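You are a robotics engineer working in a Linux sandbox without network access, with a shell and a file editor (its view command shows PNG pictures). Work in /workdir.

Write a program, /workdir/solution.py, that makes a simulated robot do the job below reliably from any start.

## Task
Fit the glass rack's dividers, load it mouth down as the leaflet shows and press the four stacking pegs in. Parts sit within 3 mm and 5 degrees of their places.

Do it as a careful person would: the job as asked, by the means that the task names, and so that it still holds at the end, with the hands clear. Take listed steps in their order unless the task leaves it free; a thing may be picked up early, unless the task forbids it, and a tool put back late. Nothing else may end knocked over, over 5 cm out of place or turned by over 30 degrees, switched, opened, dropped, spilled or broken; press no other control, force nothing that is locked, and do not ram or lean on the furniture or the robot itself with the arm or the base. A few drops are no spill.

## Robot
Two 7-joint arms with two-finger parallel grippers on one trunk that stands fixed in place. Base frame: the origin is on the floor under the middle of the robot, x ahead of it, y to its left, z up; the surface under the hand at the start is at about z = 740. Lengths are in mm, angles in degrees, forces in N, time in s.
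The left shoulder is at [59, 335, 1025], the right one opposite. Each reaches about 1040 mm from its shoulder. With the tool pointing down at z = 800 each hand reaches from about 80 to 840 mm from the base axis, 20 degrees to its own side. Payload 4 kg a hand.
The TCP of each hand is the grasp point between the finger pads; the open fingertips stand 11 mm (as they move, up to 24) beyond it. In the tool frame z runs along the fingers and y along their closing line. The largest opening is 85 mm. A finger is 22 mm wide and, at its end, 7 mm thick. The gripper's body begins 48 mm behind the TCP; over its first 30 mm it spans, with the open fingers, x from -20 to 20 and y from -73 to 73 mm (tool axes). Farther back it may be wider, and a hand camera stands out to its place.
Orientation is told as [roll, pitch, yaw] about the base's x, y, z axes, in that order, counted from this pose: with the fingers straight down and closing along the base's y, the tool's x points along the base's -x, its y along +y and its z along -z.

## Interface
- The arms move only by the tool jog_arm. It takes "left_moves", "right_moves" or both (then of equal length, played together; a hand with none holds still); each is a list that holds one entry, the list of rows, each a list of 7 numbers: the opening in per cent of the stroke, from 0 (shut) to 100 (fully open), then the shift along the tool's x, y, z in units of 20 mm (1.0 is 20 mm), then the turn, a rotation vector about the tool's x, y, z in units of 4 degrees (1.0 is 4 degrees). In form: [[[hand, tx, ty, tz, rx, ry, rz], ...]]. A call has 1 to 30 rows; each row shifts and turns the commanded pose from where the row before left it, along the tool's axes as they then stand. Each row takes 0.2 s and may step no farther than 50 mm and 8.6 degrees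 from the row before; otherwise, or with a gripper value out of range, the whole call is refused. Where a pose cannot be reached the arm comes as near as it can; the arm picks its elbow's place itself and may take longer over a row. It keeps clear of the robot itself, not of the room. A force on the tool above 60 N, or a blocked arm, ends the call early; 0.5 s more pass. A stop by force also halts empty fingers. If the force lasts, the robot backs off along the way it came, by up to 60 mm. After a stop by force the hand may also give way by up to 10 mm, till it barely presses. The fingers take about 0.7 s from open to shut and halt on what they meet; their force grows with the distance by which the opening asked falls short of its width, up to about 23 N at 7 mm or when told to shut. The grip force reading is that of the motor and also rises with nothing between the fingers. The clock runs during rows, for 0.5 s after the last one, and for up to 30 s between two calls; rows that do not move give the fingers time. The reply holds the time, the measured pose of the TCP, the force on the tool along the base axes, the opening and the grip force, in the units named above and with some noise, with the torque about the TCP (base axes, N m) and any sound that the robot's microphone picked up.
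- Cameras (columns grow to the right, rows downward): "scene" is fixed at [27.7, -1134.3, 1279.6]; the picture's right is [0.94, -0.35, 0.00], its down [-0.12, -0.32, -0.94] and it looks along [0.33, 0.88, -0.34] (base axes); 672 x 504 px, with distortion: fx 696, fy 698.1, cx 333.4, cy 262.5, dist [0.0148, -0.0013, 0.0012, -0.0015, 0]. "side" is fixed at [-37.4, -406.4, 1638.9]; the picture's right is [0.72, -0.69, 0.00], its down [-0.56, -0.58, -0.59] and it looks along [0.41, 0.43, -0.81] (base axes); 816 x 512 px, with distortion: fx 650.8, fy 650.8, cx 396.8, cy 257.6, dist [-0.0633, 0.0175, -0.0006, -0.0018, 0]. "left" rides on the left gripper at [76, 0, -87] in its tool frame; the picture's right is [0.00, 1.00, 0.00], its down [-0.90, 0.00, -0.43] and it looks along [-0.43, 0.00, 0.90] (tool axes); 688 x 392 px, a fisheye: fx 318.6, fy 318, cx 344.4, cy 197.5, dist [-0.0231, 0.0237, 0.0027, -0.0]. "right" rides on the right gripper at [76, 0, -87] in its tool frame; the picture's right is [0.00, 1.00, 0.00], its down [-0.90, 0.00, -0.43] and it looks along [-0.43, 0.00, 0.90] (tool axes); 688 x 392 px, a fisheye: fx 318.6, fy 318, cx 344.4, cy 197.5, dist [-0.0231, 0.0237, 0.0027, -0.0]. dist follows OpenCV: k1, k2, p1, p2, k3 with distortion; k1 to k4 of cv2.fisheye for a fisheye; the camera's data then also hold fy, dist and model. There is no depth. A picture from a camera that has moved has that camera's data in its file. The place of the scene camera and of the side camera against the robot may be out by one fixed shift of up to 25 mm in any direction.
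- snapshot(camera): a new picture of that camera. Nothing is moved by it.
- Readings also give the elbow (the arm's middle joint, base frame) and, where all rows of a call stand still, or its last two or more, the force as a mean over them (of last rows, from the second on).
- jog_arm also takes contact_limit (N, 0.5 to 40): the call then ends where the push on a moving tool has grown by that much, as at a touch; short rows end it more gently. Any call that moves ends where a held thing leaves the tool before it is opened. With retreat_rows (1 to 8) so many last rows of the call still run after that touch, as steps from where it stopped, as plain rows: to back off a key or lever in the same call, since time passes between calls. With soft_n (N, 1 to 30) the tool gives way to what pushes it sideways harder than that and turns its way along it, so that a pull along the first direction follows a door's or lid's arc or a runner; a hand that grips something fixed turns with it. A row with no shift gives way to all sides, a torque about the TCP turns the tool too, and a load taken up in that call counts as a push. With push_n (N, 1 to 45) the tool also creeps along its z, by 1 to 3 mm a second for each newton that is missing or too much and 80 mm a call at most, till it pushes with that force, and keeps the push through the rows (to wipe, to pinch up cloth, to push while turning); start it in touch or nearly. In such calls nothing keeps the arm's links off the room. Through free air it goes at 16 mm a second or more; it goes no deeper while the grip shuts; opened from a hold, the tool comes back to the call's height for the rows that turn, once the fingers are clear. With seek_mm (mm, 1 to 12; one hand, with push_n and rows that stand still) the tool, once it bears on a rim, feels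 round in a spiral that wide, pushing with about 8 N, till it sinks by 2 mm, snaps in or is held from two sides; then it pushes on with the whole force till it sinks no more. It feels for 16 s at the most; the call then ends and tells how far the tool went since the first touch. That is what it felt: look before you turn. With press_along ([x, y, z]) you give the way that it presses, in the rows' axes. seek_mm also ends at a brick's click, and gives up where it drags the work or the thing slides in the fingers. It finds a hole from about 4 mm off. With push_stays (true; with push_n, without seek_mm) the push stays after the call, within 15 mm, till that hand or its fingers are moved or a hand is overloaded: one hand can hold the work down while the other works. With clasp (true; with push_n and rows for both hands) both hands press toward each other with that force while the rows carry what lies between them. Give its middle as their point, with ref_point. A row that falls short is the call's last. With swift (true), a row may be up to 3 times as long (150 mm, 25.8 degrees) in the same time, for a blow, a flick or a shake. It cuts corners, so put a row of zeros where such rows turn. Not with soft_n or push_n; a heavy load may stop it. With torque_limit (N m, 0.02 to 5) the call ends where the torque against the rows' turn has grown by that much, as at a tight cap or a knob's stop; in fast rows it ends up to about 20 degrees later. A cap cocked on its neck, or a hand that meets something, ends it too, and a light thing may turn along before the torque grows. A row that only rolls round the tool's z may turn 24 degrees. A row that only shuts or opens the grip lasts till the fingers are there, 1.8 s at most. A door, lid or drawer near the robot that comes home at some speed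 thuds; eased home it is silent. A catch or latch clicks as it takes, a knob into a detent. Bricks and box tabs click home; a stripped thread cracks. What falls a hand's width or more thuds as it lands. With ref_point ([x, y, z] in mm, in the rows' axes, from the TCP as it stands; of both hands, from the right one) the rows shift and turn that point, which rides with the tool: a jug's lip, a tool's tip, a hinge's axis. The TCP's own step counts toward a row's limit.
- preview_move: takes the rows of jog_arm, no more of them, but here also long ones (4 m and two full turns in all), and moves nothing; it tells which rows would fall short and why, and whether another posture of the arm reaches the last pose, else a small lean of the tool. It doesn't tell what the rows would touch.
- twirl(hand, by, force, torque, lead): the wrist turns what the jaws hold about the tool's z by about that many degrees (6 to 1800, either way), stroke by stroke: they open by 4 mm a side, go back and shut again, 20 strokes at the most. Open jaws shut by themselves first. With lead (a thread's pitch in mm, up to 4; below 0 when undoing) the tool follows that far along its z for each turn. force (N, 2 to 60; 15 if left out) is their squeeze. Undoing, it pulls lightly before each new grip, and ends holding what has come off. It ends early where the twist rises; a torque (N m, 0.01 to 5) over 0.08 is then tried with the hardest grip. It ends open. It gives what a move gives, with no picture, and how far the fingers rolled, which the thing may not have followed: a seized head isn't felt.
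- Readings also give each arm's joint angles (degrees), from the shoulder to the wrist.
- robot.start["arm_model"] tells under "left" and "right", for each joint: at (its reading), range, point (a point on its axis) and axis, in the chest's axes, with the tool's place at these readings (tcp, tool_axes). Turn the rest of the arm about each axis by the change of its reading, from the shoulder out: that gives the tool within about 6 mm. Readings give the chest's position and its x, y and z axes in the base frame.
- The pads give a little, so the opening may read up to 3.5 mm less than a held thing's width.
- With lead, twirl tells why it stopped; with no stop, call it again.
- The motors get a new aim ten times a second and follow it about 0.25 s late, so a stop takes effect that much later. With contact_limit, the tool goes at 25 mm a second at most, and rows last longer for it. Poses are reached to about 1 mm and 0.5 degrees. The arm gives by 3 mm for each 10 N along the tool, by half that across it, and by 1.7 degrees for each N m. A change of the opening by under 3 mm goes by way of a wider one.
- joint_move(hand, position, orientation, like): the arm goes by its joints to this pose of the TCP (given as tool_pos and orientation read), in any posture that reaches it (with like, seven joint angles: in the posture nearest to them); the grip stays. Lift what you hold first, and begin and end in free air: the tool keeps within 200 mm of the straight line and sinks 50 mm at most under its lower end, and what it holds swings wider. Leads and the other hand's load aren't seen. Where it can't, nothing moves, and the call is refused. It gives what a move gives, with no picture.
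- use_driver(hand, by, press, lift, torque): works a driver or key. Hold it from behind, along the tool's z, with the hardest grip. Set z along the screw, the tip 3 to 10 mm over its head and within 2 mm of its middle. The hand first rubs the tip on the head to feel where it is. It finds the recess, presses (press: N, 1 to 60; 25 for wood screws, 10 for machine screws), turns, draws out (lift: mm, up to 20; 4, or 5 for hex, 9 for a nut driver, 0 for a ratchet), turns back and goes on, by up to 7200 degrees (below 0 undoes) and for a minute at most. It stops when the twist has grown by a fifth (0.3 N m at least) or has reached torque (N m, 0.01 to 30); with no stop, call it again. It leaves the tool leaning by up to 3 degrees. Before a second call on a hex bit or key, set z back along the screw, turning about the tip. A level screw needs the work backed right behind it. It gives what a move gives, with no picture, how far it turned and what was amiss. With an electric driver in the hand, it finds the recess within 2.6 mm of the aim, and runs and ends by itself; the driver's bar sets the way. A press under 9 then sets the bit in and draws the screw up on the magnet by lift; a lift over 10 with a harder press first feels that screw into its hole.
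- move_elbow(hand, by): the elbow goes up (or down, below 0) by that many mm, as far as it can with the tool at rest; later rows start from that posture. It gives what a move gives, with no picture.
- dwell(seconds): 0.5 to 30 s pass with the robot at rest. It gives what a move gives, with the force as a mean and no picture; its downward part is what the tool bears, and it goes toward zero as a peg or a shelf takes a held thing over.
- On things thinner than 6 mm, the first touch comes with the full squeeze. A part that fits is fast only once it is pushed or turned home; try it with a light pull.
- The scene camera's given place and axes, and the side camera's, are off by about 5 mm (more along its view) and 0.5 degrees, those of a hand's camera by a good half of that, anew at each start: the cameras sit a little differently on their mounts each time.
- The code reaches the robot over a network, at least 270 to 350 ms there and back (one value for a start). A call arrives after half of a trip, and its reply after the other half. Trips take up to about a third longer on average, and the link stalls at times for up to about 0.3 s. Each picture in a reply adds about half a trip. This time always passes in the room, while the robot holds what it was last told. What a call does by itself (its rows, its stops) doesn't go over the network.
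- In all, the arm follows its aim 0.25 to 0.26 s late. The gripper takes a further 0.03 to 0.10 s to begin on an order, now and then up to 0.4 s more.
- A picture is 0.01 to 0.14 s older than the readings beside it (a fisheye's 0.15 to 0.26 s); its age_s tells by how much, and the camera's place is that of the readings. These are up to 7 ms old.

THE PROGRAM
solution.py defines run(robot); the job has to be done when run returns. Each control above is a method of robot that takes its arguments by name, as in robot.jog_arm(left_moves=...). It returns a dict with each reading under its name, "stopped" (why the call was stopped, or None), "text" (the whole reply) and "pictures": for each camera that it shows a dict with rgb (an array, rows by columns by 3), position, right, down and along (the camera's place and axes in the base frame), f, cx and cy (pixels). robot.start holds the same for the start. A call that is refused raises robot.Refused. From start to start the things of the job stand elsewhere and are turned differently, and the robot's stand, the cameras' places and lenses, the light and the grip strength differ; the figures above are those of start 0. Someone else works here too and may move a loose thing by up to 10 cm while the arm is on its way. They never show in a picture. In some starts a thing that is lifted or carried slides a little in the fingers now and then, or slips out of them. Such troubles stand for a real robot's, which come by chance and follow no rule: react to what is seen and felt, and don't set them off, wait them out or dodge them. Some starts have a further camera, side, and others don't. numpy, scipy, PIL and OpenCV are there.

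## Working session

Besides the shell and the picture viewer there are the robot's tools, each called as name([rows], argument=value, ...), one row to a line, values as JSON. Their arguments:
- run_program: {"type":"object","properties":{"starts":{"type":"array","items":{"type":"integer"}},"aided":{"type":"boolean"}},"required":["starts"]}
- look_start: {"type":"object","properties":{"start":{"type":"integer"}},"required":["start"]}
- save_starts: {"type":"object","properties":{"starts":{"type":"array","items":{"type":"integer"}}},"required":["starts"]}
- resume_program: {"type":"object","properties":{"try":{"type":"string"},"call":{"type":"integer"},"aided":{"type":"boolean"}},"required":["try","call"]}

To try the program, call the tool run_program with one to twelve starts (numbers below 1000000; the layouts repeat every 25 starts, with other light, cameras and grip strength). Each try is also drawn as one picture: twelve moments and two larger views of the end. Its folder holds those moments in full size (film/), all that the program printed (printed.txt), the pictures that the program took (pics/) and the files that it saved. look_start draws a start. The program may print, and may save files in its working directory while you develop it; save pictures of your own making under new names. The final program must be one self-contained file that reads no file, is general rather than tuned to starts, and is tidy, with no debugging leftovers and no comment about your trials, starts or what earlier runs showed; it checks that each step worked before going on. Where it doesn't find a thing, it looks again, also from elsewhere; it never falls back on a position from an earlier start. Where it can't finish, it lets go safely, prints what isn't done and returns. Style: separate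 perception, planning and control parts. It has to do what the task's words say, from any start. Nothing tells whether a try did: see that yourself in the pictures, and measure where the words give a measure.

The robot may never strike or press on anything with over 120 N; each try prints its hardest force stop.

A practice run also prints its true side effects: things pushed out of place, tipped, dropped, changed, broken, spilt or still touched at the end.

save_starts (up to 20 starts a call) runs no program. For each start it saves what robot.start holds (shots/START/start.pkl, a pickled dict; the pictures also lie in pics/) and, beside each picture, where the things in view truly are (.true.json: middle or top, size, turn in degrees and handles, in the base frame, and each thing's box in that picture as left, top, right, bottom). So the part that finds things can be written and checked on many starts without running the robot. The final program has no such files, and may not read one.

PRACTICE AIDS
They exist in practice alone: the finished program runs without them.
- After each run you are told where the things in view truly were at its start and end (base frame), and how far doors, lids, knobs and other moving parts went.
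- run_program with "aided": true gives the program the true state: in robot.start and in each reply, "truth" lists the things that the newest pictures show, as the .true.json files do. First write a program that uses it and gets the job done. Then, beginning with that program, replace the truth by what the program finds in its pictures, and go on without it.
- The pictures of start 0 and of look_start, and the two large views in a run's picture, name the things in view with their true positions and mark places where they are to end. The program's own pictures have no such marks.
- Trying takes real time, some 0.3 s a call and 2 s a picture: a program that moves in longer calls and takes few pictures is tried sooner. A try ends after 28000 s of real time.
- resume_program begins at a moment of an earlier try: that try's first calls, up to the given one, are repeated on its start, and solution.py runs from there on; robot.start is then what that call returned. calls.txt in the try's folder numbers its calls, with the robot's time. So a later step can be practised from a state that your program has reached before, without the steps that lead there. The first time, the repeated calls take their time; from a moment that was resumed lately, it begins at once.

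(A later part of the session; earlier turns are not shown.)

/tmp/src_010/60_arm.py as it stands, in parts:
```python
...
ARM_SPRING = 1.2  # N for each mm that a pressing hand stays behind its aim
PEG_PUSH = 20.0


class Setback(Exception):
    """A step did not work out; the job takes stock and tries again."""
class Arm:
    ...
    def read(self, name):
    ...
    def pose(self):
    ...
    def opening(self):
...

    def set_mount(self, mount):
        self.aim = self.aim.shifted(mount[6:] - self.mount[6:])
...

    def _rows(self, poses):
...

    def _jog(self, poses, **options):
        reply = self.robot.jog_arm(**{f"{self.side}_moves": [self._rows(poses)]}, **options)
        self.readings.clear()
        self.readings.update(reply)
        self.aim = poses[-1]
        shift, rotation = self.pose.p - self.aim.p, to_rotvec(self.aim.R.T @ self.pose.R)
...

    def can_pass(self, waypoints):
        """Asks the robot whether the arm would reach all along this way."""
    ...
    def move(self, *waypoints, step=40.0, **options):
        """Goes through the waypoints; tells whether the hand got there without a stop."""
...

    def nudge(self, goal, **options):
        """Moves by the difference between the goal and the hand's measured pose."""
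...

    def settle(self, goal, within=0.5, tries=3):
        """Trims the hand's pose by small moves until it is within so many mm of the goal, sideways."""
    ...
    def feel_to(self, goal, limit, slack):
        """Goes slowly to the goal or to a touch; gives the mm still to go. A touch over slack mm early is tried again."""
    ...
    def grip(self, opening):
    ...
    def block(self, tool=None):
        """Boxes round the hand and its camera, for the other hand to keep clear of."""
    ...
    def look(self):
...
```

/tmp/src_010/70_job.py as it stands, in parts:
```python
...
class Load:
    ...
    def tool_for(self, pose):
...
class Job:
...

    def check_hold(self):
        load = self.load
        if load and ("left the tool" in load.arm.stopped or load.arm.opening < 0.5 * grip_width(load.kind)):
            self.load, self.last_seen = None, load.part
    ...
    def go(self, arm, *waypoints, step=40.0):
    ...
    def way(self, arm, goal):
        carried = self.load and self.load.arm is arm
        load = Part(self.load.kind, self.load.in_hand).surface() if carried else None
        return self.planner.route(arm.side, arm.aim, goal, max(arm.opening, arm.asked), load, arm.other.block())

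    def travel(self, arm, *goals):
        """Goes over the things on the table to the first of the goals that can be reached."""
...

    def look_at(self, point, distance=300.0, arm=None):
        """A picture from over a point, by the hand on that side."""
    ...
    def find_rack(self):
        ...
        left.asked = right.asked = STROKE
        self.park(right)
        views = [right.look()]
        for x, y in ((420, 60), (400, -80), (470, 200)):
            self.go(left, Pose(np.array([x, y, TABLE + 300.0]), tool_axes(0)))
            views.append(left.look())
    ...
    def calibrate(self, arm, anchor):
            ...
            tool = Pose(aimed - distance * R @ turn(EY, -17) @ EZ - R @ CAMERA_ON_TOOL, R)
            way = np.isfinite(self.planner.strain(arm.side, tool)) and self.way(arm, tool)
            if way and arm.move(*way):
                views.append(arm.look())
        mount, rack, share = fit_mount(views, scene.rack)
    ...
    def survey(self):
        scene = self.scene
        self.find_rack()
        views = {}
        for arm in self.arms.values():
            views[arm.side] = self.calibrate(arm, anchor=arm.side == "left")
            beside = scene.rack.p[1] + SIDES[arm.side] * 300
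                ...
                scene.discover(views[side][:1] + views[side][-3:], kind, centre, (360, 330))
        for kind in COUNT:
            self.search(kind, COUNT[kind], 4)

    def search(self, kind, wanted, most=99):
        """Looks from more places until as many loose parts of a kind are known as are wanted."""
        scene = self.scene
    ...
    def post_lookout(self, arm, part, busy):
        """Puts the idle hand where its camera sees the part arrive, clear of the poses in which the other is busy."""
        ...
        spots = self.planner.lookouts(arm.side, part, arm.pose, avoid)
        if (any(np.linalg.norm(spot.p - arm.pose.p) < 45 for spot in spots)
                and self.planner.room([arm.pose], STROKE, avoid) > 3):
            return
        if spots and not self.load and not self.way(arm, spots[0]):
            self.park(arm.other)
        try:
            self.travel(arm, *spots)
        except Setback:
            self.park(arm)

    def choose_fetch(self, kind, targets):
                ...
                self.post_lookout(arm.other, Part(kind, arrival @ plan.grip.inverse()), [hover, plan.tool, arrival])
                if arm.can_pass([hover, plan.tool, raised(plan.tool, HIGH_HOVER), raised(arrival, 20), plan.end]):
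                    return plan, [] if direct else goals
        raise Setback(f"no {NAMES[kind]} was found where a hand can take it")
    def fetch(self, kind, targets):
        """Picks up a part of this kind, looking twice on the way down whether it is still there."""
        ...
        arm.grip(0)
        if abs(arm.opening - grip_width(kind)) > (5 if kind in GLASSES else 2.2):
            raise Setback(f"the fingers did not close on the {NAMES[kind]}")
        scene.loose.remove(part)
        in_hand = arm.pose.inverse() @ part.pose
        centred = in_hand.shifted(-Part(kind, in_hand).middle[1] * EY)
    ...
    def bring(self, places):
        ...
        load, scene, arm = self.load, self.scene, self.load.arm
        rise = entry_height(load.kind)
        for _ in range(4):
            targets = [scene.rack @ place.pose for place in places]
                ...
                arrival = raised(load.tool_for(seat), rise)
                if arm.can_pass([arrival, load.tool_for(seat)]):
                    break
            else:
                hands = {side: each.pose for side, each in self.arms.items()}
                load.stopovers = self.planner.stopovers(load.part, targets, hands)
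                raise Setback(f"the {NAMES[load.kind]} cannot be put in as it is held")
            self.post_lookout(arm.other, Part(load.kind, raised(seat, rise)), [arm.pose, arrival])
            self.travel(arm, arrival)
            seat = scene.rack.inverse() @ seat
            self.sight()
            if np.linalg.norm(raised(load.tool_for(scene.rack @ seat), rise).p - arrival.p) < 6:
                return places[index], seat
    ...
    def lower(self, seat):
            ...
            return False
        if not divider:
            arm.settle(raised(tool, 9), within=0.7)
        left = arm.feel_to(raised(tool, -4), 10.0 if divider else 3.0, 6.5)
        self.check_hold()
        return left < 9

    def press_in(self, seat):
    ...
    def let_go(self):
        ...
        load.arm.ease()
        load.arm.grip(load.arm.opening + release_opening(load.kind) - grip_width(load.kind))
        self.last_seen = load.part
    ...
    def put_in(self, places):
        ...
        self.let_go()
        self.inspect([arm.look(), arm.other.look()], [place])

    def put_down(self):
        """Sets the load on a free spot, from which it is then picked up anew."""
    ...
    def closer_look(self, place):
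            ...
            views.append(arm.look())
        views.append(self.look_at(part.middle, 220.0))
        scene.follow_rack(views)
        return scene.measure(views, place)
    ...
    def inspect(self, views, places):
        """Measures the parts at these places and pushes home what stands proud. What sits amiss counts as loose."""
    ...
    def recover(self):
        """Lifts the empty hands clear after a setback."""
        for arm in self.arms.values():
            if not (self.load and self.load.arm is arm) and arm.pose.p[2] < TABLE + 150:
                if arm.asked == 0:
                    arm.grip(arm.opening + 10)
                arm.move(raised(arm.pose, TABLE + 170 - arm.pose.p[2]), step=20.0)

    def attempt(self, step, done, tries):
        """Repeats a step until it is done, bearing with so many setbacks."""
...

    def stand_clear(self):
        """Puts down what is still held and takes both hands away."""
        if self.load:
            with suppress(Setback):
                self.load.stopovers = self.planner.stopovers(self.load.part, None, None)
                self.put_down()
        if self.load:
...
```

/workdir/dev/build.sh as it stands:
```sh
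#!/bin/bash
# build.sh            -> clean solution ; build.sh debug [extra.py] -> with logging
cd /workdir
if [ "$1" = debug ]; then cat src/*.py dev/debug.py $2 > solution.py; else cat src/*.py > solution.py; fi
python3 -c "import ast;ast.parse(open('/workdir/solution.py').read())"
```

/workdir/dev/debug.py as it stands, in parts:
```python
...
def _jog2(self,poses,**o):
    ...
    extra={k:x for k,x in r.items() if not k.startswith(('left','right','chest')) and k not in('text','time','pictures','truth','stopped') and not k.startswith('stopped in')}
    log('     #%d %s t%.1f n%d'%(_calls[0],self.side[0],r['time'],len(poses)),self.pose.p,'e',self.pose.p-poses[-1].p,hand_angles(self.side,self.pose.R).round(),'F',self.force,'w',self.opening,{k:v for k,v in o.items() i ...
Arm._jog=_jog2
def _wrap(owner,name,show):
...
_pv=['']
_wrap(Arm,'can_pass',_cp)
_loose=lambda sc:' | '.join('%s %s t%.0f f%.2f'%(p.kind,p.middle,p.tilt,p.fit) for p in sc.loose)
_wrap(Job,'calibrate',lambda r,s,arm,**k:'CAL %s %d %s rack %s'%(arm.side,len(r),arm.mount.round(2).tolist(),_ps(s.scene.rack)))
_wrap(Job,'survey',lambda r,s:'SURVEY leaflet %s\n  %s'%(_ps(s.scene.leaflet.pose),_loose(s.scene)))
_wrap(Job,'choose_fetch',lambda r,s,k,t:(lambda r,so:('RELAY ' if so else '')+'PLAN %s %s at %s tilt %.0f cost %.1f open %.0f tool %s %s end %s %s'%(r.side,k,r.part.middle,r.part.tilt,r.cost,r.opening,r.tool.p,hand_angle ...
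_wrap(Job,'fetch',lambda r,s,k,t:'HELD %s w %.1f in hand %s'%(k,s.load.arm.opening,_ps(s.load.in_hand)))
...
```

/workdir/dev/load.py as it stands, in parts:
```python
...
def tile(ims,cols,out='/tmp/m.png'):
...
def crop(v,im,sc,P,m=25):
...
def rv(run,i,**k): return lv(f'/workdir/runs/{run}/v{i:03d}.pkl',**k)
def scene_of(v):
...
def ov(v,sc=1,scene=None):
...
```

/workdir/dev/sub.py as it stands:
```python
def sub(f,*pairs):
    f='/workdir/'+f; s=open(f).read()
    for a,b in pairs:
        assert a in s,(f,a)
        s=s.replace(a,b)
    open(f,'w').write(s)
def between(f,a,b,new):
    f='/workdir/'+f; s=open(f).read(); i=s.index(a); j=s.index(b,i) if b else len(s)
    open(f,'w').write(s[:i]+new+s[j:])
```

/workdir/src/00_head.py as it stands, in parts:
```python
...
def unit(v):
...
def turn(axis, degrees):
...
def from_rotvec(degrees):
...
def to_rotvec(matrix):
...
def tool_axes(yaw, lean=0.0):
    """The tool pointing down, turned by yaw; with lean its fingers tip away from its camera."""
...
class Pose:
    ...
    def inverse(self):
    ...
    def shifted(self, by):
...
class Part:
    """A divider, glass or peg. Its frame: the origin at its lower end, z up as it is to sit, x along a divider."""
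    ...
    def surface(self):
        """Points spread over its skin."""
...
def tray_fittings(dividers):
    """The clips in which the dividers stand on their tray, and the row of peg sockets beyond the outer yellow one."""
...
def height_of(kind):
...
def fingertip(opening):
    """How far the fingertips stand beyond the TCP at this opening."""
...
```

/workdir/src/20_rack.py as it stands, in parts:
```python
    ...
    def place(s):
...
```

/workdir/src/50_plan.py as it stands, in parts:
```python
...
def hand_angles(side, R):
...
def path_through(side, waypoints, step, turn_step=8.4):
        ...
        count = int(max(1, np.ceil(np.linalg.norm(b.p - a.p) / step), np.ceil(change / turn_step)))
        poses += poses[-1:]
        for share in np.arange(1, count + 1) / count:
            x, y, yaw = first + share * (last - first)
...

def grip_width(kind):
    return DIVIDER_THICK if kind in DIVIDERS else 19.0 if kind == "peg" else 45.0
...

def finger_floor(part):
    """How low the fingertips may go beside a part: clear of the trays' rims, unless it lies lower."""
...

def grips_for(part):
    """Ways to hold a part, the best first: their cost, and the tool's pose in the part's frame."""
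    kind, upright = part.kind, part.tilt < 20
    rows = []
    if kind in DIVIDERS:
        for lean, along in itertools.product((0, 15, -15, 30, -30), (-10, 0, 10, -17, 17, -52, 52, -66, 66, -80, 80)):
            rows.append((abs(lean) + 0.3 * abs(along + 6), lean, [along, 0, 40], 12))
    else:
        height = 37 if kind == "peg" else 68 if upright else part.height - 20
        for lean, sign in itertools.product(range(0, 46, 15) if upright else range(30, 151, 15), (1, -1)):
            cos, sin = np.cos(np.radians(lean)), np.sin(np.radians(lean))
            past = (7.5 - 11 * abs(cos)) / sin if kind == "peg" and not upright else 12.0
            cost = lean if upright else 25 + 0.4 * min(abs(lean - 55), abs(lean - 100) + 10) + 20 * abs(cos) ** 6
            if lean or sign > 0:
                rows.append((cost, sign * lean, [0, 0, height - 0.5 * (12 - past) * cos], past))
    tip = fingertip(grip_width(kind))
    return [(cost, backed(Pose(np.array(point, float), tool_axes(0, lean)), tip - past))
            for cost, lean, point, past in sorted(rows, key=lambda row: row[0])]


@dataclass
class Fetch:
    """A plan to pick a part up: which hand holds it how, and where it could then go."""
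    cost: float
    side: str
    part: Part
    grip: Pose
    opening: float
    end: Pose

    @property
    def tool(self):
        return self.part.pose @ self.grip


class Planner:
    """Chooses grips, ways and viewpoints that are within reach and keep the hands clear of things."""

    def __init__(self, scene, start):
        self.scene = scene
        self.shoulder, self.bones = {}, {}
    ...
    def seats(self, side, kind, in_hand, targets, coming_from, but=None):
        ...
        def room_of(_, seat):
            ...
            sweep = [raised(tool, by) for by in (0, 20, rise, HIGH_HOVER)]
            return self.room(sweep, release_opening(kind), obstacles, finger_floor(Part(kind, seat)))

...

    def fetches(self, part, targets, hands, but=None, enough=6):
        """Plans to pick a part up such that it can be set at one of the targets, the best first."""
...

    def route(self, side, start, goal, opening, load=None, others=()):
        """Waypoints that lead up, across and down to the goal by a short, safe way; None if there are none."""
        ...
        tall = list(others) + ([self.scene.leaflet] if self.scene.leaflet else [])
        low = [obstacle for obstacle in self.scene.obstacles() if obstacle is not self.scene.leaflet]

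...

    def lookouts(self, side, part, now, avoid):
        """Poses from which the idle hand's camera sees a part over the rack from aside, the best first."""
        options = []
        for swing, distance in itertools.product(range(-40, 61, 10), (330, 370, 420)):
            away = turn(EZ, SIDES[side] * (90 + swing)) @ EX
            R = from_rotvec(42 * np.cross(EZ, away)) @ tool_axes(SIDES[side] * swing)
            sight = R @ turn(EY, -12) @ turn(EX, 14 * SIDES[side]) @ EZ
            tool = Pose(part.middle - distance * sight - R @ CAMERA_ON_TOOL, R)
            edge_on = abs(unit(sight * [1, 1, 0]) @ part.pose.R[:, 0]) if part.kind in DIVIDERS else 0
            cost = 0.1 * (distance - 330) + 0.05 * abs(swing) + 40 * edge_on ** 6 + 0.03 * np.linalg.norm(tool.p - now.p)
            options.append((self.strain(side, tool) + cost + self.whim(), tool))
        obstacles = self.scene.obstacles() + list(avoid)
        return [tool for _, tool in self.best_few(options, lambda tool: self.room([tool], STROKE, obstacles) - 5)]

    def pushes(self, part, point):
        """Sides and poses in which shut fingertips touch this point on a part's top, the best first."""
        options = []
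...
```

```bash
cd /workdir; python3 - <<'E'
exec(open('dev/sub.py').read())
between('src/50_plan.py','    def lookouts(','    def pushes','''    def lookouts(self, side, part, now, avoid):
        """Poses from which the idle hand's camera sees a part over the rack from aside, the best first."""
        options, sign = [], SIDES[side]
        glance = turn(EY, -12) @ turn(EX, 14 * sign)
        for swing, distance, roll in itertools.product(range(-40, 61, 10), (330, 370, 420), (0, 25, 50)):
            away = turn(EZ, sign * (90 + swing)) @ EX
            sight = from_rotvec(42 * np.cross(EZ, away)) @ tool_axes(sign * swing) @ glance
            R = sight @ turn(EZ, -sign * roll) @ glance.T
            tool = Pose(part.middle - distance * sight[:, 2] - R @ CAMERA_ON_TOOL, R)
            edge_on = abs(unit(sight[:, 2] * [1, 1, 0]) @ part.pose.R[:, 0]) if part.kind in DIVIDERS else 0
            cost = 0.1 * (distance - 330) + 0.05 * (abs(swing) + roll) + 40 * edge_on ** 6
            options.append((self.strain(side, tool) + cost + 0.03 * np.linalg.norm(tool.p - now.p) + self.whim(), tool))
        obstacles = self.scene.obstacles() + list(avoid)
        return [tool for _, tool in self.best_few(options, lambda tool: self.room([tool], STROKE, obstacles) - 5, 4)]

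''')
sub('src/60_arm.py',
("PEG_PUSH = 20.0\n","PEG_PUSH = 20.0\nELBOW_OUT = [-40, 20, -60, 95, 20, 70, 140]\nEASY_JOINTS = np.array([[-115, 5, -150, 0, -80, 0, -180], [110, 126, 35, 145, 120, 117, 180]])\n"),
('''    def set_mount(self''','''    @property
    def twisted(self):
        """Whether the arm has got into a posture from which its joints soon come to their ends."""
        joints = np.array(self.read("joint angles"))
        return bool(np.any((joints < EASY_JOINTS[0]) | (joints > EASY_JOINTS[1])))

    def set_mount(self'''),
('''        reply = self.robot.jog_arm(**{f"{self.side}_moves": [self._rows(poses)]}, **options)
        self.readings.clear()
        self.readings.update(reply)
''','''        self._note(self.robot.jog_arm(**{f"{self.side}_moves": [self._rows(poses)]}, **options))
'''),
('''    def _jog(self''','''    def _note(self, reply):
        self.readings.clear()
        self.readings.update(reply)

    def _jog(self'''),
("        poses += poses[-1:]\n        for first","        poses += poses[-1:] * (1 if len(poses) < 6 or options else 3)\n        for first"),
('''    def nudge(self''','''    def untwist(self, point):
        """Goes by the joints to a point, with the tool pointing down and the elbow up and out."""
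        with suppress(self.robot.Refused):
            self._note(self.robot.joint_move(hand=self.side, position=(point - self.mount[6:]).tolist(),
                                             orientation=[0, 0, 0], like=ELBOW_OUT))
            self.aim = self.pose

    def nudge(self'''))
between('src/70_job.py','    def travel(','    def look_at','''    def reach(self, arm, *goals):
        """Goes over the things on the table to the first of the goals that has a free way; tells whether one had."""
        for goal in goals:
            way = self.way(arm, goal)
            if way and arm.can_pass(way):
                self.go(arm, *way, step=28.0 if self.carries(arm) else 45.0)
                return True
        return False

    def travel(self, arm, *goals):
        """Like reach; if need be, by way of the parking spot and with the other hand out of the way."""
        if self.reach(arm, *goals):
            return
        self.park(arm, untwist=True)
        if self.reach(arm, *goals):
            return
        if not self.carries(arm.other):
            self.park(arm.other)
        if not self.reach(arm, *goals):
            raise Setback(f"there is no free way for the {arm.side} hand")

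    def park(self, arm, untwist=False):
        """Takes a hand high up to its own side, and sets its arm's posture right there if it needs that."""
        y = SIDES[arm.side] * 450 + (self.scene.rack.p[1] / 3 if self.scene.rack else 0)
        spot = Pose(np.array([445.0, y, TABLE + 290]), tool_axes(0))
        there = np.linalg.norm(arm.pose.p - spot.p) < 20 or self.reach(arm, spot)
        if not there:
            inward = np.array([min(arm.pose.p[0], 480), *arm.pose.p[1:]])
            self.reach(arm, *(Pose(np.array([x, y, z]), arm.pose.R) for z in (spot.p[2], spot.p[2] - 50)
                              for x, y, _ in (spot.p, (spot.p + inward) / 2, inward)))
        if (untwist or arm.twisted or not there) and arm.pose.p[2] > TABLE + 225:
            arm.untwist(spot.p)
            self.check_hold()

''')
sub('src/70_job.py',
('''    def check_hold(self):''','''    def carries(self, arm):
        return bool(self.load) and self.load.arm is arm

    def check_hold(self):'''),
('''        carried = self.load and self.load.arm is arm
        load = Part(self.load.kind, self.load.in_hand).surface() if carried else None''',
'''        load = Part(self.load.kind, self.load.in_hand).surface() if self.carries(arm) else None'''),
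('''        self.park(right)
        views = [right.look()]''','''        self.park(right)
        if left.twisted:
            self.park(left)
        views = [right.look()]'''),
('''            way = np.isfinite(self.planner.strain(arm.side, tool)) and self.way(arm, tool)
            if way and arm.move(*way):
''','''            if self.reach(arm, tool):
'''),
('''        for kind in COUNT:
            self.search(kind, COUNT[kind], 4)
''','''        for kind in COUNT:
            self.search(kind, COUNT[kind], 4)
        scene.fittings = tray_fittings([part for part in scene.loose if part.kind in DIVIDERS])
        return True
'''),
('''        if (any(np.linalg.norm(spot.p - arm.pose.p) < 45 for spot in spots)
                and self.planner.room([arm.pose], STROKE, avoid) > 3):
            return
        if spots and not self.load and not self.way(arm, spots[0]):
            self.park(arm.other)
        try:
            self.travel(arm, *spots)
        except Setback:
            self.park(arm)
''','''        if (any(np.linalg.norm(spot.p - arm.pose.p) < 45 and np.linalg.norm(to_rotvec(spot.R.T @ arm.pose.R)) < 15
                for spot in spots) and self.planner.room([arm.pose], STROKE, avoid) > 3):
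            return
        if not self.load and spots and not self.way(arm, spots[0]):
            self.park(arm.other)
        if not self.reach(arm, *spots):
            self.park(arm, untwist=True)
            self.reach(arm, *spots)
'''),
('''                if arm.can_pass([hover, plan.tool, raised(plan.tool, HIGH_HOVER), raised(arrival, 20), plan.end]):
''','''                there = self.way(arm, hover)
                load = Part(kind, plan.grip.inverse()).surface()
                onward = there and self.planner.route(arm.side, plan.tool, arrival, plan.opening, load, arm.other.block(), part)
                if onward and arm.can_pass([*there, plan.tool, *onward, plan.end]):
'''),
('''        scene = self.scene
        plan, stopovers = self.choose_fetch''','''        scene = self.scene
        for arm in self.arms.values():
            if arm.twisted:
                self.park(arm)
        plan, stopovers = self.choose_fetch'''),
('''        if abs(arm.opening - grip_width(kind)) > (5 if kind in GLASSES else 2.2):
''','''        if arm.opening < 0.3 * grip_width(kind):
            scene.loose.remove(part)
            scene.mirages.append((kind, part.middle))
        if not -(5 if kind in GLASSES else 2.2) < arm.opening - grip_width(kind) < (2.2 if kind in DIVIDERS else 5):
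'''),
('''            self.post_lookout(arm.other, Part(load.kind, raised(seat, rise)), [arm.pose, arrival])
            self.travel(arm, arrival)
''','''            self.post_lookout(arm.other, Part(load.kind, raised(seat, rise)), [arm.pose, arrival])
            if not self.reach(arm, arrival):
                self.travel(arm, arrival)
                self.post_lookout(arm.other, load.part, [arrival])
'''),
('''                if arm.can_pass([arrival, load.tool_for(seat)]):
                    break
            else:
''','''                if arm.can_pass([*(self.way(arm, arrival) or [arrival]), load.tool_for(seat)]):
                    break
            else:
                if not parked:
                    parked = True
                    self.park(arm, untwist=True)
                    self.park(arm.other)
                    continue
'''),
('''        rise = entry_height(load.kind)
        for _ in range(4):''','''        rise, parked = entry_height(load.kind), False
        for _ in range(5):'''),
('''        if not divider:
            arm.settle(raised(tool, 9), within=0.7)
        left = arm.feel_to(raised(tool, -4), 10.0 if divider else 3.0, 6.5)
        self.check_hold()
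        return left < 9
''','''        for tries_left in range(4, -1, -1):
            if not divider:
                arm.settle(raised(tool, 6), within=0.7)
            left = arm.feel_to(raised(tool, -4), 10.0 if divider else 3.0, 6.5)
            self.check_hold()
            if divider or left > 9 or not tries_left or np.linalg.norm((load.part.pose.p - seat.p)[:2]) < 1.3:
                return left < 9
'''),
('''        self.inspect([arm.look(), arm.other.look()], [place])
''','''        self.inspect([arm.look(), arm.other.look()], [place])
        return bool(place.filled)
'''),
('''        views.append(self.look_at(part.middle, 220.0))
''','''        with suppress(Setback):
            views.append(self.look_at(part.middle, 220.0))
'''),
('''            if not (self.load and self.load.arm is arm) and arm.pose.p[2] < TABLE + 150:
                if arm.asked == 0:
                    arm.grip(arm.opening + 10)
                arm.move(raised(arm.pose, TABLE + 170 - arm.pose.p[2]), step=20.0)
''','''            if not self.carries(arm) and arm.pose.p[2] < TABLE + 130:
                if arm.asked == 0:
                    arm.grip(arm.opening + 10)
                arm.move(raised(arm.pose, min(HIGH_HOVER, TABLE + 160 - arm.pose.p[2])), step=20.0)
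'''),
)
between('src/70_job.py','    def attempt(','    def stand_clear','''    def attempt(self, step, tries):
        """Repeats a step until it tells that it has worked; after more than one setback the arms start afresh."""
        reasons = []
        for _ in range(tries):
            self.planner.daring = 8.0 * len(reasons)
            try:
                if len(reasons) > 1:
                    for arm in self.arms.values():
                        self.park(arm, untwist=not self.carries(arm))
                if step():
                    return
            except Setback as setback:
                reasons.append(str(setback))
                self.recover()
        raise Setback(reasons[-1] if reasons else "a part does not stay in its place")

    def fill_next(self):
        """Works on the first place that is still empty; tells whether one more is filled."""
        empty = [place for place in self.scene.places if not place.filled]
        if not empty:
            return True
        kind = self.load.kind if self.load else empty[0].kind
        places = [place for place in empty if place.kind == kind]
        if not self.load:
            self.fetch(kind, [self.scene.rack @ place.pose for place in places])
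        return self.put_down() if self.load.stopovers else self.put_in(places)

    def final_check(self):
        middle = self.scene.rack.p + RACK_WALL * EZ
        views = [self.look_at(middle + 60 * SIDES[arm.side] * EY, 280.0, arm) for arm in self.arms.values()]
        self.inspect(views, self.scene.places)
        return True

    def do(self):
        self.attempt(self.survey, 4)
        places = self.scene.places
        for _ in range(4):
            while not all(place.filled for place in places):
                self.attempt(self.fill_next, 12)
            self.attempt(self.final_check, 3)
            if all(place.filled for place in places):
                break

''')
sub('src/50_plan.py',("def route(self, side, start, goal, opening, load=None, others=()):","def route(self, side, start, goal, opening, load=None, others=(), but=None):"),
("for obstacle in self.scene.obstacles() if obstacle is not self.scene.leaflet]","for obstacle in self.scene.obstacles(but) if obstacle is not self.scene.leaflet]"))
sub('dev/debug.py',("_wrap(Arm,'can_pass',_cp)","""_wrap(Arm,'can_pass',_cp)
def _ut(r,s,p): _calls[0]+=1; return '!! untwist %s -> %s %s'%(s.side,s.pose.p,np.round(s.read('joint angles')))
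_wrap(Arm,'untwist',_ut)
_wrap(Planner,'route',lambda r,s,side,a,b,*x,**k:None if r else '!! no route %s %s %s -> %s %s'%(side,a.p,hand_angles(side,a.R),b.p,hand_angles(side,b.R)))"""),
("'w',self.opening,","'w',self.opening,'TW%s'%np.round(self.read('joint angles')) if self.twisted else '',"))
E
cat > /tmp/p.py <<'E'
exec(open('/workdir/dev/load.py').read())
# plan every peg of every layout offline, with the glasses seated
for s in [int(a) for a in sys.argv[1:]]:
    run=f'010_start{s}'; st=pickle.load(open(f'shots/{s%25}/start.pkl','rb'))
    for i in range(18,60):
        S=scene_of(rv(run,i))
        if len(S.loose)>=16: break
    S.fittings=tray_fittings([p for p in S.loose if p.kind in DIVIDERS]); S.stands=[p.pose.p for p in S.loose if p.kind in GLASSES]
    S.loose=[p for p in S.loose if p.kind=='peg']
    for pl in S.places:
        if pl.kind!='peg': pl.filled=pl.pose
    P=Planner(S,st); hands={sd:Pose(np.array([445,450*SIDES[sd],1030.]),TOOL_DOWN) for sd in SIDES}
    T=[S.rack@pl.pose for pl in S.places if pl.kind=='peg']
    print('==',s,'rack',S.rack.p[:2],'leaflet',S.leaflet.pose.p[:2],len(S.fittings))
    for part in S.loose:
        t=time.time(); F=P.fetches(part,T,hands); t1=time.time()-t
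        if not F: print('  ',part.middle.round(),round(part.tilt),'NONE',len(P.stopovers(part,T,hands))); continue
        f=F[0]; t=time.time(); r1=P.route(f.side,hands[f.side],backed(f.tool,90),f.opening); r2=P.route(f.side,f.tool,raised(f.end,30),f.opening,Part('peg',f.grip.inverse()).surface(),(),part)
        print('  ',part.middle.round(),round(part.tilt),f.side,'c%.0f o%.0f'%(f.cost,f.opening),hand_angles(f.side,f.tool.R).round(),hand_angles(f.side,f.end.R).round(),r1 and len(r1),r2 and len(r2),'%.1f %.1f'%(t1,time.time()-t))
E
python3 /tmp/p.py 0 2 4 5 10 11
```

```text
== 0 rack [418.77  -8.42] leaflet [572.    1.5] 12
   [213. 251. 771.] 0 left c35 o40 [ 0. 30.  0.] [-24.  18.  53.] 3 4 0.6 0.9
   [323. 226. 755.] 88 left c66 o30 [ 24.  15. 129.] [ 37. -47. 218.] 3 3 0.3 0.8
   [560. 315. 772.] 0 left c-8 o40 [0. 0. 0.] [ 0. -0. -7.] 3 3 0.2 0.4
== 2 rack [515.83  23.72] leaflet [674.   45.5] 12
   [348.  30. 769.] 0 right c-5 o40 [-0.  0.  0.] [ 0. -0.  1.] 3 3 0.1 0.2
   [323. 308. 770.] 0 left c9 o40 [-0.  0.  0.] [ 0. -0.  1.] 3 3 0.3 0.1
   [490. 529. 767.] 0 left c-4 o40 [0. 0. 0.] [ 0. -0.  1.] 3 4 0.1 0.8
   [437. 463. 754.] 88 left c31 o40 [-1. 28.  2.] [  1. -60.   1.] 3 4 0.4 0.2
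== 4 rack [566.52 -97.85] leaflet [723. -97.] 12
   [761. 201. 748.] 89 NONE 15
   [388.  18. 768.] 0 left c-4 o40 [-0.  0. -0.] [ 0. -0. -5.] 3 3 0.2 0.2
   [492. 186. 772.] 0 left c-4 o40 [ 0. -0.  0.] [ 0. -0. -5.] 3 3 0.2 0.1
   [ 399. -164.  770.] 0 right c0 o40 [-0.  0.  0.] [ 0. -0. -5.] 3 3 0.1 0.1
== 5 rack [566.66 -51.99] leaflet [725. -46.] 12
   [842. 209. 752.] 90 NONE 15
   [418. 205. 771.] 0 left c-9 o40 [0. 0. 0.] [ 0. -0. -1.] 3 4 0.2 0.2
   [807. 194. 768.] 0 left c71 o40 [-13.  -8. 300.] [-15.   0. 269.] 3 4 0.6 0.7
   [435. 376. 771.] 0 left c-9 o40 [0. 0. 0.] [ 0. -0. -1.] 3 4 0.1 0.2Traceback (most recent call last):
  File "/tmp/p.py", line 6, in <module>
    S=scene_of(rv(run,i))
               ~~^^^^^^^
  File "<string>", line 41, in rv
  File "<string>", line 9, in lv
FileNotFoundError: [Errno 2] No such file or directory: '/workdir/runs/010_start10/v018.pkl'
```

```bash
cd /workdir; python3 - <<'E'
s=open('/tmp/p.py').read()
s=s.replace("""        if not F: print('  ',part.middle.round(),round(part.tilt),'NONE',len(P.stopovers(part,T,hands))); continue
""","""        if not F:
            so=P.stopovers(part,T,hands); F=P.fetches(part,so,hands); print('   relay',len(so),'axis',part.axis,'%.1f'%(time.time()-t),end='')
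            if not F: print('  ',part.middle.round(),round(part.tilt),'NONE'); continue
""").replace("        if len(S.loose)>=16: break","        if len(S.loose)>=17 or (i>30 and len(S.loose)>12): break")
open('/tmp/p.py','w').write(s)
E
python3 /tmp/p.py 4 5 11; grep -E 'PLAN.* peg' runs/010_start4/log.txt | cut -c1-200; ls runs/010_start10 | wc -l; grep -E '^!!|SURVEY' -A1 runs/010_start10/log.txt | cut -c1-300 | head
```

```text
== 4 rack [566.52 -97.85] leaflet [723. -97.] 12
   relay 15 axis [ 0.99 -0.13  0.02] 1.5   [761. 201. 748.] 89 left c31 o40 [ -2. -16. 173.] [-13.  -8. 120.] 3 3 0.2 1.3
   [388.  18. 768.] 0 left c-4 o40 [-0.  0. -0.] [ 0. -0. -5.] 3 3 0.2 0.2
   [492. 186. 772.] 0 left c-4 o40 [ 0. -0.  0.] [ 0. -0. -5.] 3 3 0.2 0.1
   [ 399. -164.  770.] 0 right c0 o40 [-0.  0.  0.] [ 0. -0. -5.] 3 3 0.1 0.1
== 5 rack [566.66 -51.99] leaflet [725. -46.] 12
   relay 15 axis [-0.93 -0.37 -0.  ] 1.4   [842. 209. 752.] 90 NONE
   [418. 205. 771.] 0 left c-9 o40 [0. 0. 0.] [ 0. -0. -1.] 3 4 0.2 0.2
   [807. 194. 768.] 0 left c71 o40 [-13.  -8. 300.] [-15.   0. 269.] 3 4 0.6 0.7
   [435. 376. 771.] 0 left c-9 o40 [0. 0. 0.] [ 0. -0. -1.] 3 4 0.1 0.2
== 11 rack [517.    14.07] leaflet [721.5   1.5] 12
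   [819. 244. 769.] 0 left c61 o40 [-43. -12. 105.] [-45.  -1.  91.] 3 4 0.4 0.5
   [718. 359. 770.] 0 left c-5 o40 [-0. -0.  0.] [ 0. -0.  1.] 3 3 0.1 0.8
   [492. 272. 772.] 0 left c-5 o40 [-0. -0.  0.] [ 0. -0.  1.] 3 4 0.1 0.5
   [548. 344. 772.] 0 left c-5 o40 [ 0. -0.  0.] [ 0. -0.  1.] 3 4 0.2 0.8
RELAY PLAN left peg at [762.1 202.4 747.2] tilt 90 cost 41.5 open 40 tool [767.5 201.7 766.1] [ -2.  -14.9  -7.5] end [682.4 200.3 772.5] [13.  -7.5 60. ] (2.3s)
PLAN left peg at [679.7 195.7 753.6] tilt 90 cost 41.6 open 40 tool [684.5 203.9 770.5] [ -0.   0. 240.] end [ 460.6 -228.2  823.3] [ 15.3 -88.7 189.8] (0.6s)
PLAN right peg at [ 398.6 -164.   769.7] tilt 0 cost 3.1 open 40 tool [ 398.6 -164.   791.6] [-0.  0.  0.] end [441.5 -11.8 835.7] [ 0.  -0.  -5.1] (0.3s)
PLAN left peg at [388.2  18.5 768.4] tilt 0 cost -1.4 open 40 tool [388.2  18.5 790.3] [-0.  0. -0.] end [653.1  24.9 835.7] [ 0. -0. -5.] (0.5s)
PLAN left peg at [491.5 185.4 772.1] tilt 0 cost 20.6 open 40 tool [485.3 185.4 792.3] [  0. -30.  -0.] end [ 685.4 -184.8  834. ] [-10.2 -28.2 -19.8] (0.5s)
20
!! SETBACK in calibrate : the rack did not keep its place in the pictures
     #33 r t61.8 n16 [ 444.   -18.3 1001.1] e [ 24.  434.1 -38.9] [  5. -17. -18.] F [-0.1  0.9  0.7] w 85.2   
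!! SETBACK in survey : the right hand did not get where it was sent
     #34 r t62.8 n15 [ 444.1  -20.7 1020.3] e [ 24.1 431.7 -19.7] [  5. -17. -17.] F [ 0.7 -0.4  0.4] w 85.2   
!! SETBACK in survey : the right hand did not get where it was sent
     #35 r t66.7 n15 [ 418.6 -452.7 1039.3] e [-1.4 -0.3 -0.7] [ 0. -0.  0.] F [ 0.  -0.6 -0.1] w 85.2   
```

```bash
cd /workdir; python3 - <<'E'
exec(open('dev/sub.py').read())
between('src/50_plan.py','def grip_width(','def finger_floor','''def grip_width(kind, in_hand):
    """How wide a part is between the fingers that hold it in this way."""
    if kind in DIVIDERS:
        return DIVIDER_THICK
    return height_of(kind) if abs(in_hand.R[1, 2]) > 0.7 else 19.0 if kind == "peg" else 45.0


def release_gap(kind):
    return 8.0 if kind in GLASSES else 11.0


''')
between('src/50_plan.py','def grips_for(','class Planner','''def grips_for(part):
    """Ways to hold a part, the best first: their cost, and the tool's pose in the part's frame."""
    kind, upright = part.kind, part.tilt < 20
    rows = []
    if kind in DIVIDERS:
        for lean, along in itertools.product((0, 15, -15, 30, -30), (-10, 0, 10, -17, 17, -52, 52, -66, 66, -80, 80)):
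            rows.append((abs(lean) + 0.3 * abs(along + 6), tool_axes(0, lean), [along, 0, 40], 12))
    else:
        height = 37 if kind == "peg" else 68 if upright else part.height - 20
        for lean, sign in itertools.product(range(0, 46, 15) if upright else range(30, 151, 15), (1, -1)):
            cos, sin = np.cos(np.radians(lean)), np.sin(np.radians(lean))
            past = (7.5 - 11 * abs(cos)) / sin if kind == "peg" and not upright else 12.0
            cost = lean if upright else 25 + 0.4 * min(abs(lean - 55), abs(lean - 100) + 10) + 20 * abs(cos) ** 6
            if lean or sign > 0:
                rows.append((cost, tool_axes(0, sign * lean), [0, 0, height - 0.5 * (12 - past) * cos], past))
    if kind == "peg" and not upright:
        for sign, (aside, past) in itertools.product((1, -1), ((0, 7.5), (2, 5.3), (-2, 5.3), (5.7, 5.3), (-5.7, 5.3))):
            rows.append((60 + abs(aside), turn(EX, sign * 90), [aside, 0, part.height / 2], past))
    grips = [(cost, Pose(np.array(point, float), R), past) for cost, R, point, past in rows]
    return [(cost, backed(grip, fingertip(grip_width(kind, grip.inverse())) - past))
            for cost, grip, past in sorted(grips, key=lambda row: row[0])]


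def skewed(part, by):
    """A part's pose once closing fingers have swung it round on the table by so many degrees."""
    return Pose(part.middle, turn(EZ, by)) @ part.pose.shifted(-part.middle)


@dataclass
class Fetch:
    """A plan to pick a part up: which hand holds it how, and where it could then go."""
    cost: float
    side: str
    part: Part
    grip: Pose
    skew: float
    opening: float
    end: Pose

    @property
    def tool(self):
        return skewed(self.part, self.skew) @ self.grip


''')
between('src/50_plan.py','    def fetches(','    def route','''    def picks(self, side, part, grip, now, but):
        """Ways to come down on a part with this grip: cost, the grip as turned round the part, skew and opening."""
        options, width = [], grip_width(part.kind, grip.inverse())
        skews = (0, 15, -15, 30, -30) if part.kind == "peg" and part.tilt >= 20 else (0,)
        for skew in skews[:3] if width > 50 else skews:
            pose, span = skewed(part, skew), width + 0.6 * abs(skew)
            for held in (spin @ grip for spin in turns_of(part.kind)):
                tool = pose @ held
                if tool.R[2, 2] < -0.45 and (part.tilt < 20 or abs(tool.R[2, 1]) < 0.3):
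                    cost = self.strain(side, tool, backed(tool, HIGH_HOVER), raised(tool, HIGH_HOVER))
                    cost += 0.8 * abs(skew) + self.turn_cost(side, now, tool)
                    options += [(cost + extra, held, skew, span + gap) for extra, gap in ((0, 21), (4, 11))]

        def room_of(held, skew, opening):
            return self.pick_room(part, skewed(part, skew) @ held, opening, but)

        return self.best_few(options, room_of, 2)

    def fetches(self, part, targets, hands, but=None, enough=6):
        """Plans to pick a part up such that it can be set at one of the targets, the best first."""
        plans = []
        for (grip_cost, grip), side in itertools.product(grips_for(part), SIDES):
            if len(plans) >= enough and (enough == 1 or grip_cost > plans[enough - 1].cost):
                break
            picks = self.picks(side, part, grip, hands[side], but)
            if not picks:
                continue
            across = 0.2 * max(0.0, -SIDES[side] * (part.middle[1] - self.scene.rack.p[1]))
            ends = self.seats(side, part.kind, grip.inverse(), targets, part.pose @ picks[0][1], but or part)
            plans += [Fetch(grip_cost + across + cost + end_cost, side, part, *pick, seat @ grip)
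                      for (cost, *pick), (end_cost, _, seat) in itertools.product(picks, ends[:2])]
            plans.sort(key=lambda plan: plan.cost)
        return plans

''')
sub('src/50_plan.py',("return self.room(sweep, release_opening(kind), obstacles, finger_floor(Part(kind, seat)))",
"return self.room(sweep, grip_width(kind, in_hand) + release_gap(kind), obstacles, finger_floor(Part(kind, seat)))"))
sub('src/70_job.py',("load.arm.opening < 0.5 * grip_width(load.kind))","load.arm.opening < 0.5 * grip_width(load.kind, load.in_hand))"),
("        if arm.opening < 0.3 * grip_width(kind):","        width = grip_width(kind, plan.grip.inverse())\n        if arm.opening < 0.3 * width:"),
("arm.opening - grip_width(kind) <","arm.opening - width <"),
("in_hand = arm.pose.inverse() @ part.pose","in_hand = arm.pose.inverse() @ skewed(part, plan.skew)"),
("load.arm.opening + release_opening(load.kind) - grip_width(load.kind)","load.arm.opening + release_gap(load.kind)"))
sub('dev/debug.py',("cost %.1f open %.0f tool","cost %.1f skew %d open %.0f tool"),("r.cost,r.opening","r.cost,r.skew,r.opening"))
E
sed -i "s/'c%.0f o%.0f'%(f.cost,f.opening)/'c%.0f o%.0f sk%d'%(f.cost,f.opening,f.skew)/" /tmp/p.py; python3 /tmp/p.py 0 4 5; grep -n "grip_width(\|release_opening" src/*.py | cut -c1-150
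```

```text
== 0 rack [418.77  -8.42] leaflet [572.    1.5] 12
   [213. 251. 771.] 0 left c35 o40 sk0 [ 0. 30.  0.] [-24.  18.  53.] 3 4 0.6 0.9
   [323. 226. 754.] 89 left c65 o58 sk30 [ 19.  40. -20.] [-42.  17. 248.] 3 3 2.9 1.0
   [560. 315. 772.] 0 left c-8 o40 sk0 [0. 0. 0.] [ 0. -0. -7.] 3 3 0.1 0.4
   [276. 490. 770.] 0 left c5 o40 sk0 [ 0. -0.  0.] [ 0. -0. -7.] 3 3 0.2 1.0
== 4 rack [566.52 -97.85] leaflet [723. -97.] 12
   relay 15 axis [ 0.99 -0.13  0.02] 2.1   [761. 201. 748.] 89 left c31 o40 sk0 [ -2. -16. 173.] [-13.  -8. 120.] 3 3 0.6 1.3
   [388.  18. 768.] 0 left c-4 o40 sk0 [-0.  0. -0.] [ 0. -0. -5.] 3 3 0.2 0.2
   [492. 186. 772.] 0 left c-4 o40 sk0 [ 0. -0.  0.] [ 0. -0. -5.] 3 3 0.2 0.1
   [ 399. -164.  770.] 0 right c0 o40 sk0 [-0.  0.  0.] [ 0. -0. -5.] 3 3 0.1 0.1
== 5 rack [566.66 -51.99] leaflet [725. -46.] 12
   relay 15 axis [-0.93 -0.37 -0.  ] 2.2   [842. 209. 752.] 90 NONE
   [418. 205. 771.] 0 left c-9 o40 sk0 [0. 0. 0.] [ 0. -0. -1.] 3 4 0.2 0.2
   [807. 194. 768.] 0 left c71 o40 sk0 [-13.  -8. 300.] [-15.   0. 269.] 3 4 0.5 0.7
   [435. 376. 771.] 0 left c-9 o40 sk0 [0. 0. 0.] [ 0. -0. -1.] 3 4 0.1 0.2
src/50_plan.py:47:def grip_width(kind, in_hand):
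src/50_plan.py:87:    return [(cost, backed(grip, fingertip(grip_width(kind, grip.inverse())) - past))
src/50_plan.py:206:            return self.room(sweep, grip_width(kind, in_hand) + release_gap(kind), obstacles, finger_floor(Part(kind, seat)))
src/50_plan.py:212:        options, width = [], grip_width(part.kind, grip.inverse())
src/70_job.py:40:        if load and ("left the tool" in load.arm.stopped or load.arm.opening < 0.5 * grip_width(load.kind, load.in_hand)):
src/70_job.py:246:        width = grip_width(kind, plan.grip.inverse())
```

```bash
cd /workdir; cat > /tmp/q.py <<'E'
exec(open('/workdir/dev/load.py').read())
s=5; run=f'010_start{s}'; st=pickle.load(open(f'shots/{s%25}/start.pkl','rb'))
S=scene_of(rv(run,30)); S.stands=[p.pose.p for p in S.loose if p.kind in GLASSES]; S.loose=[p for p in S.loose if p.kind=='peg']
part=[p for p in S.loose if p.tilt>20][0]; other=[p for p in S.loose if p.middle[0]>800 and p is not part][0]
P=Planner(S,st); now=Pose(np.array([445,450,1030.]),TOOL_DOWN)
for rm in (0,1):
    if rm: S.loose.remove(other)
    print([(round(c),[(round(p[0]),p[2],p[3],hand_angles('left',(skewed(part,p[2])@p[1]).R).round()) for p in P.picks('left',part,g,now,None)][:1]) for c,g in grips_for(part) if P.picks('left',part,g,now,None)])
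v=rv(run,9); tile([crop(v,ov(v,3),3,part.middle,70)],1)
E
python3 /tmp/q.py
```

```text
[]
[(60, [(25, 15, 85.0, array([-36., -27., 127.]))]), (62, [(15, 0, 76.0, array([-56., -22., 112.]))]), (62, [(23, 15, 85.0, array([-36., -27., 127.]))]), (66, [(15, 0, 76.0, array([-56., -22., 112.]))]), (66, [(24, 15, 85.0, array([-24., -18., 127.]))]), (66, [(34, 0, 76.0, array([-28., -11., 292.]))]), (66, [(27, 0, 76.0, array([-42., -17., 292.]))])]
```

View /tmp/m.png

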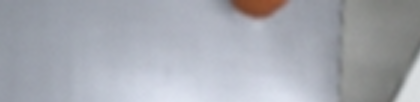

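```bash
cd /workdir; dev/build.sh debug; python3 -m pyflakes solution.py 2>/dev/null | head
```

```text
(no output)
```

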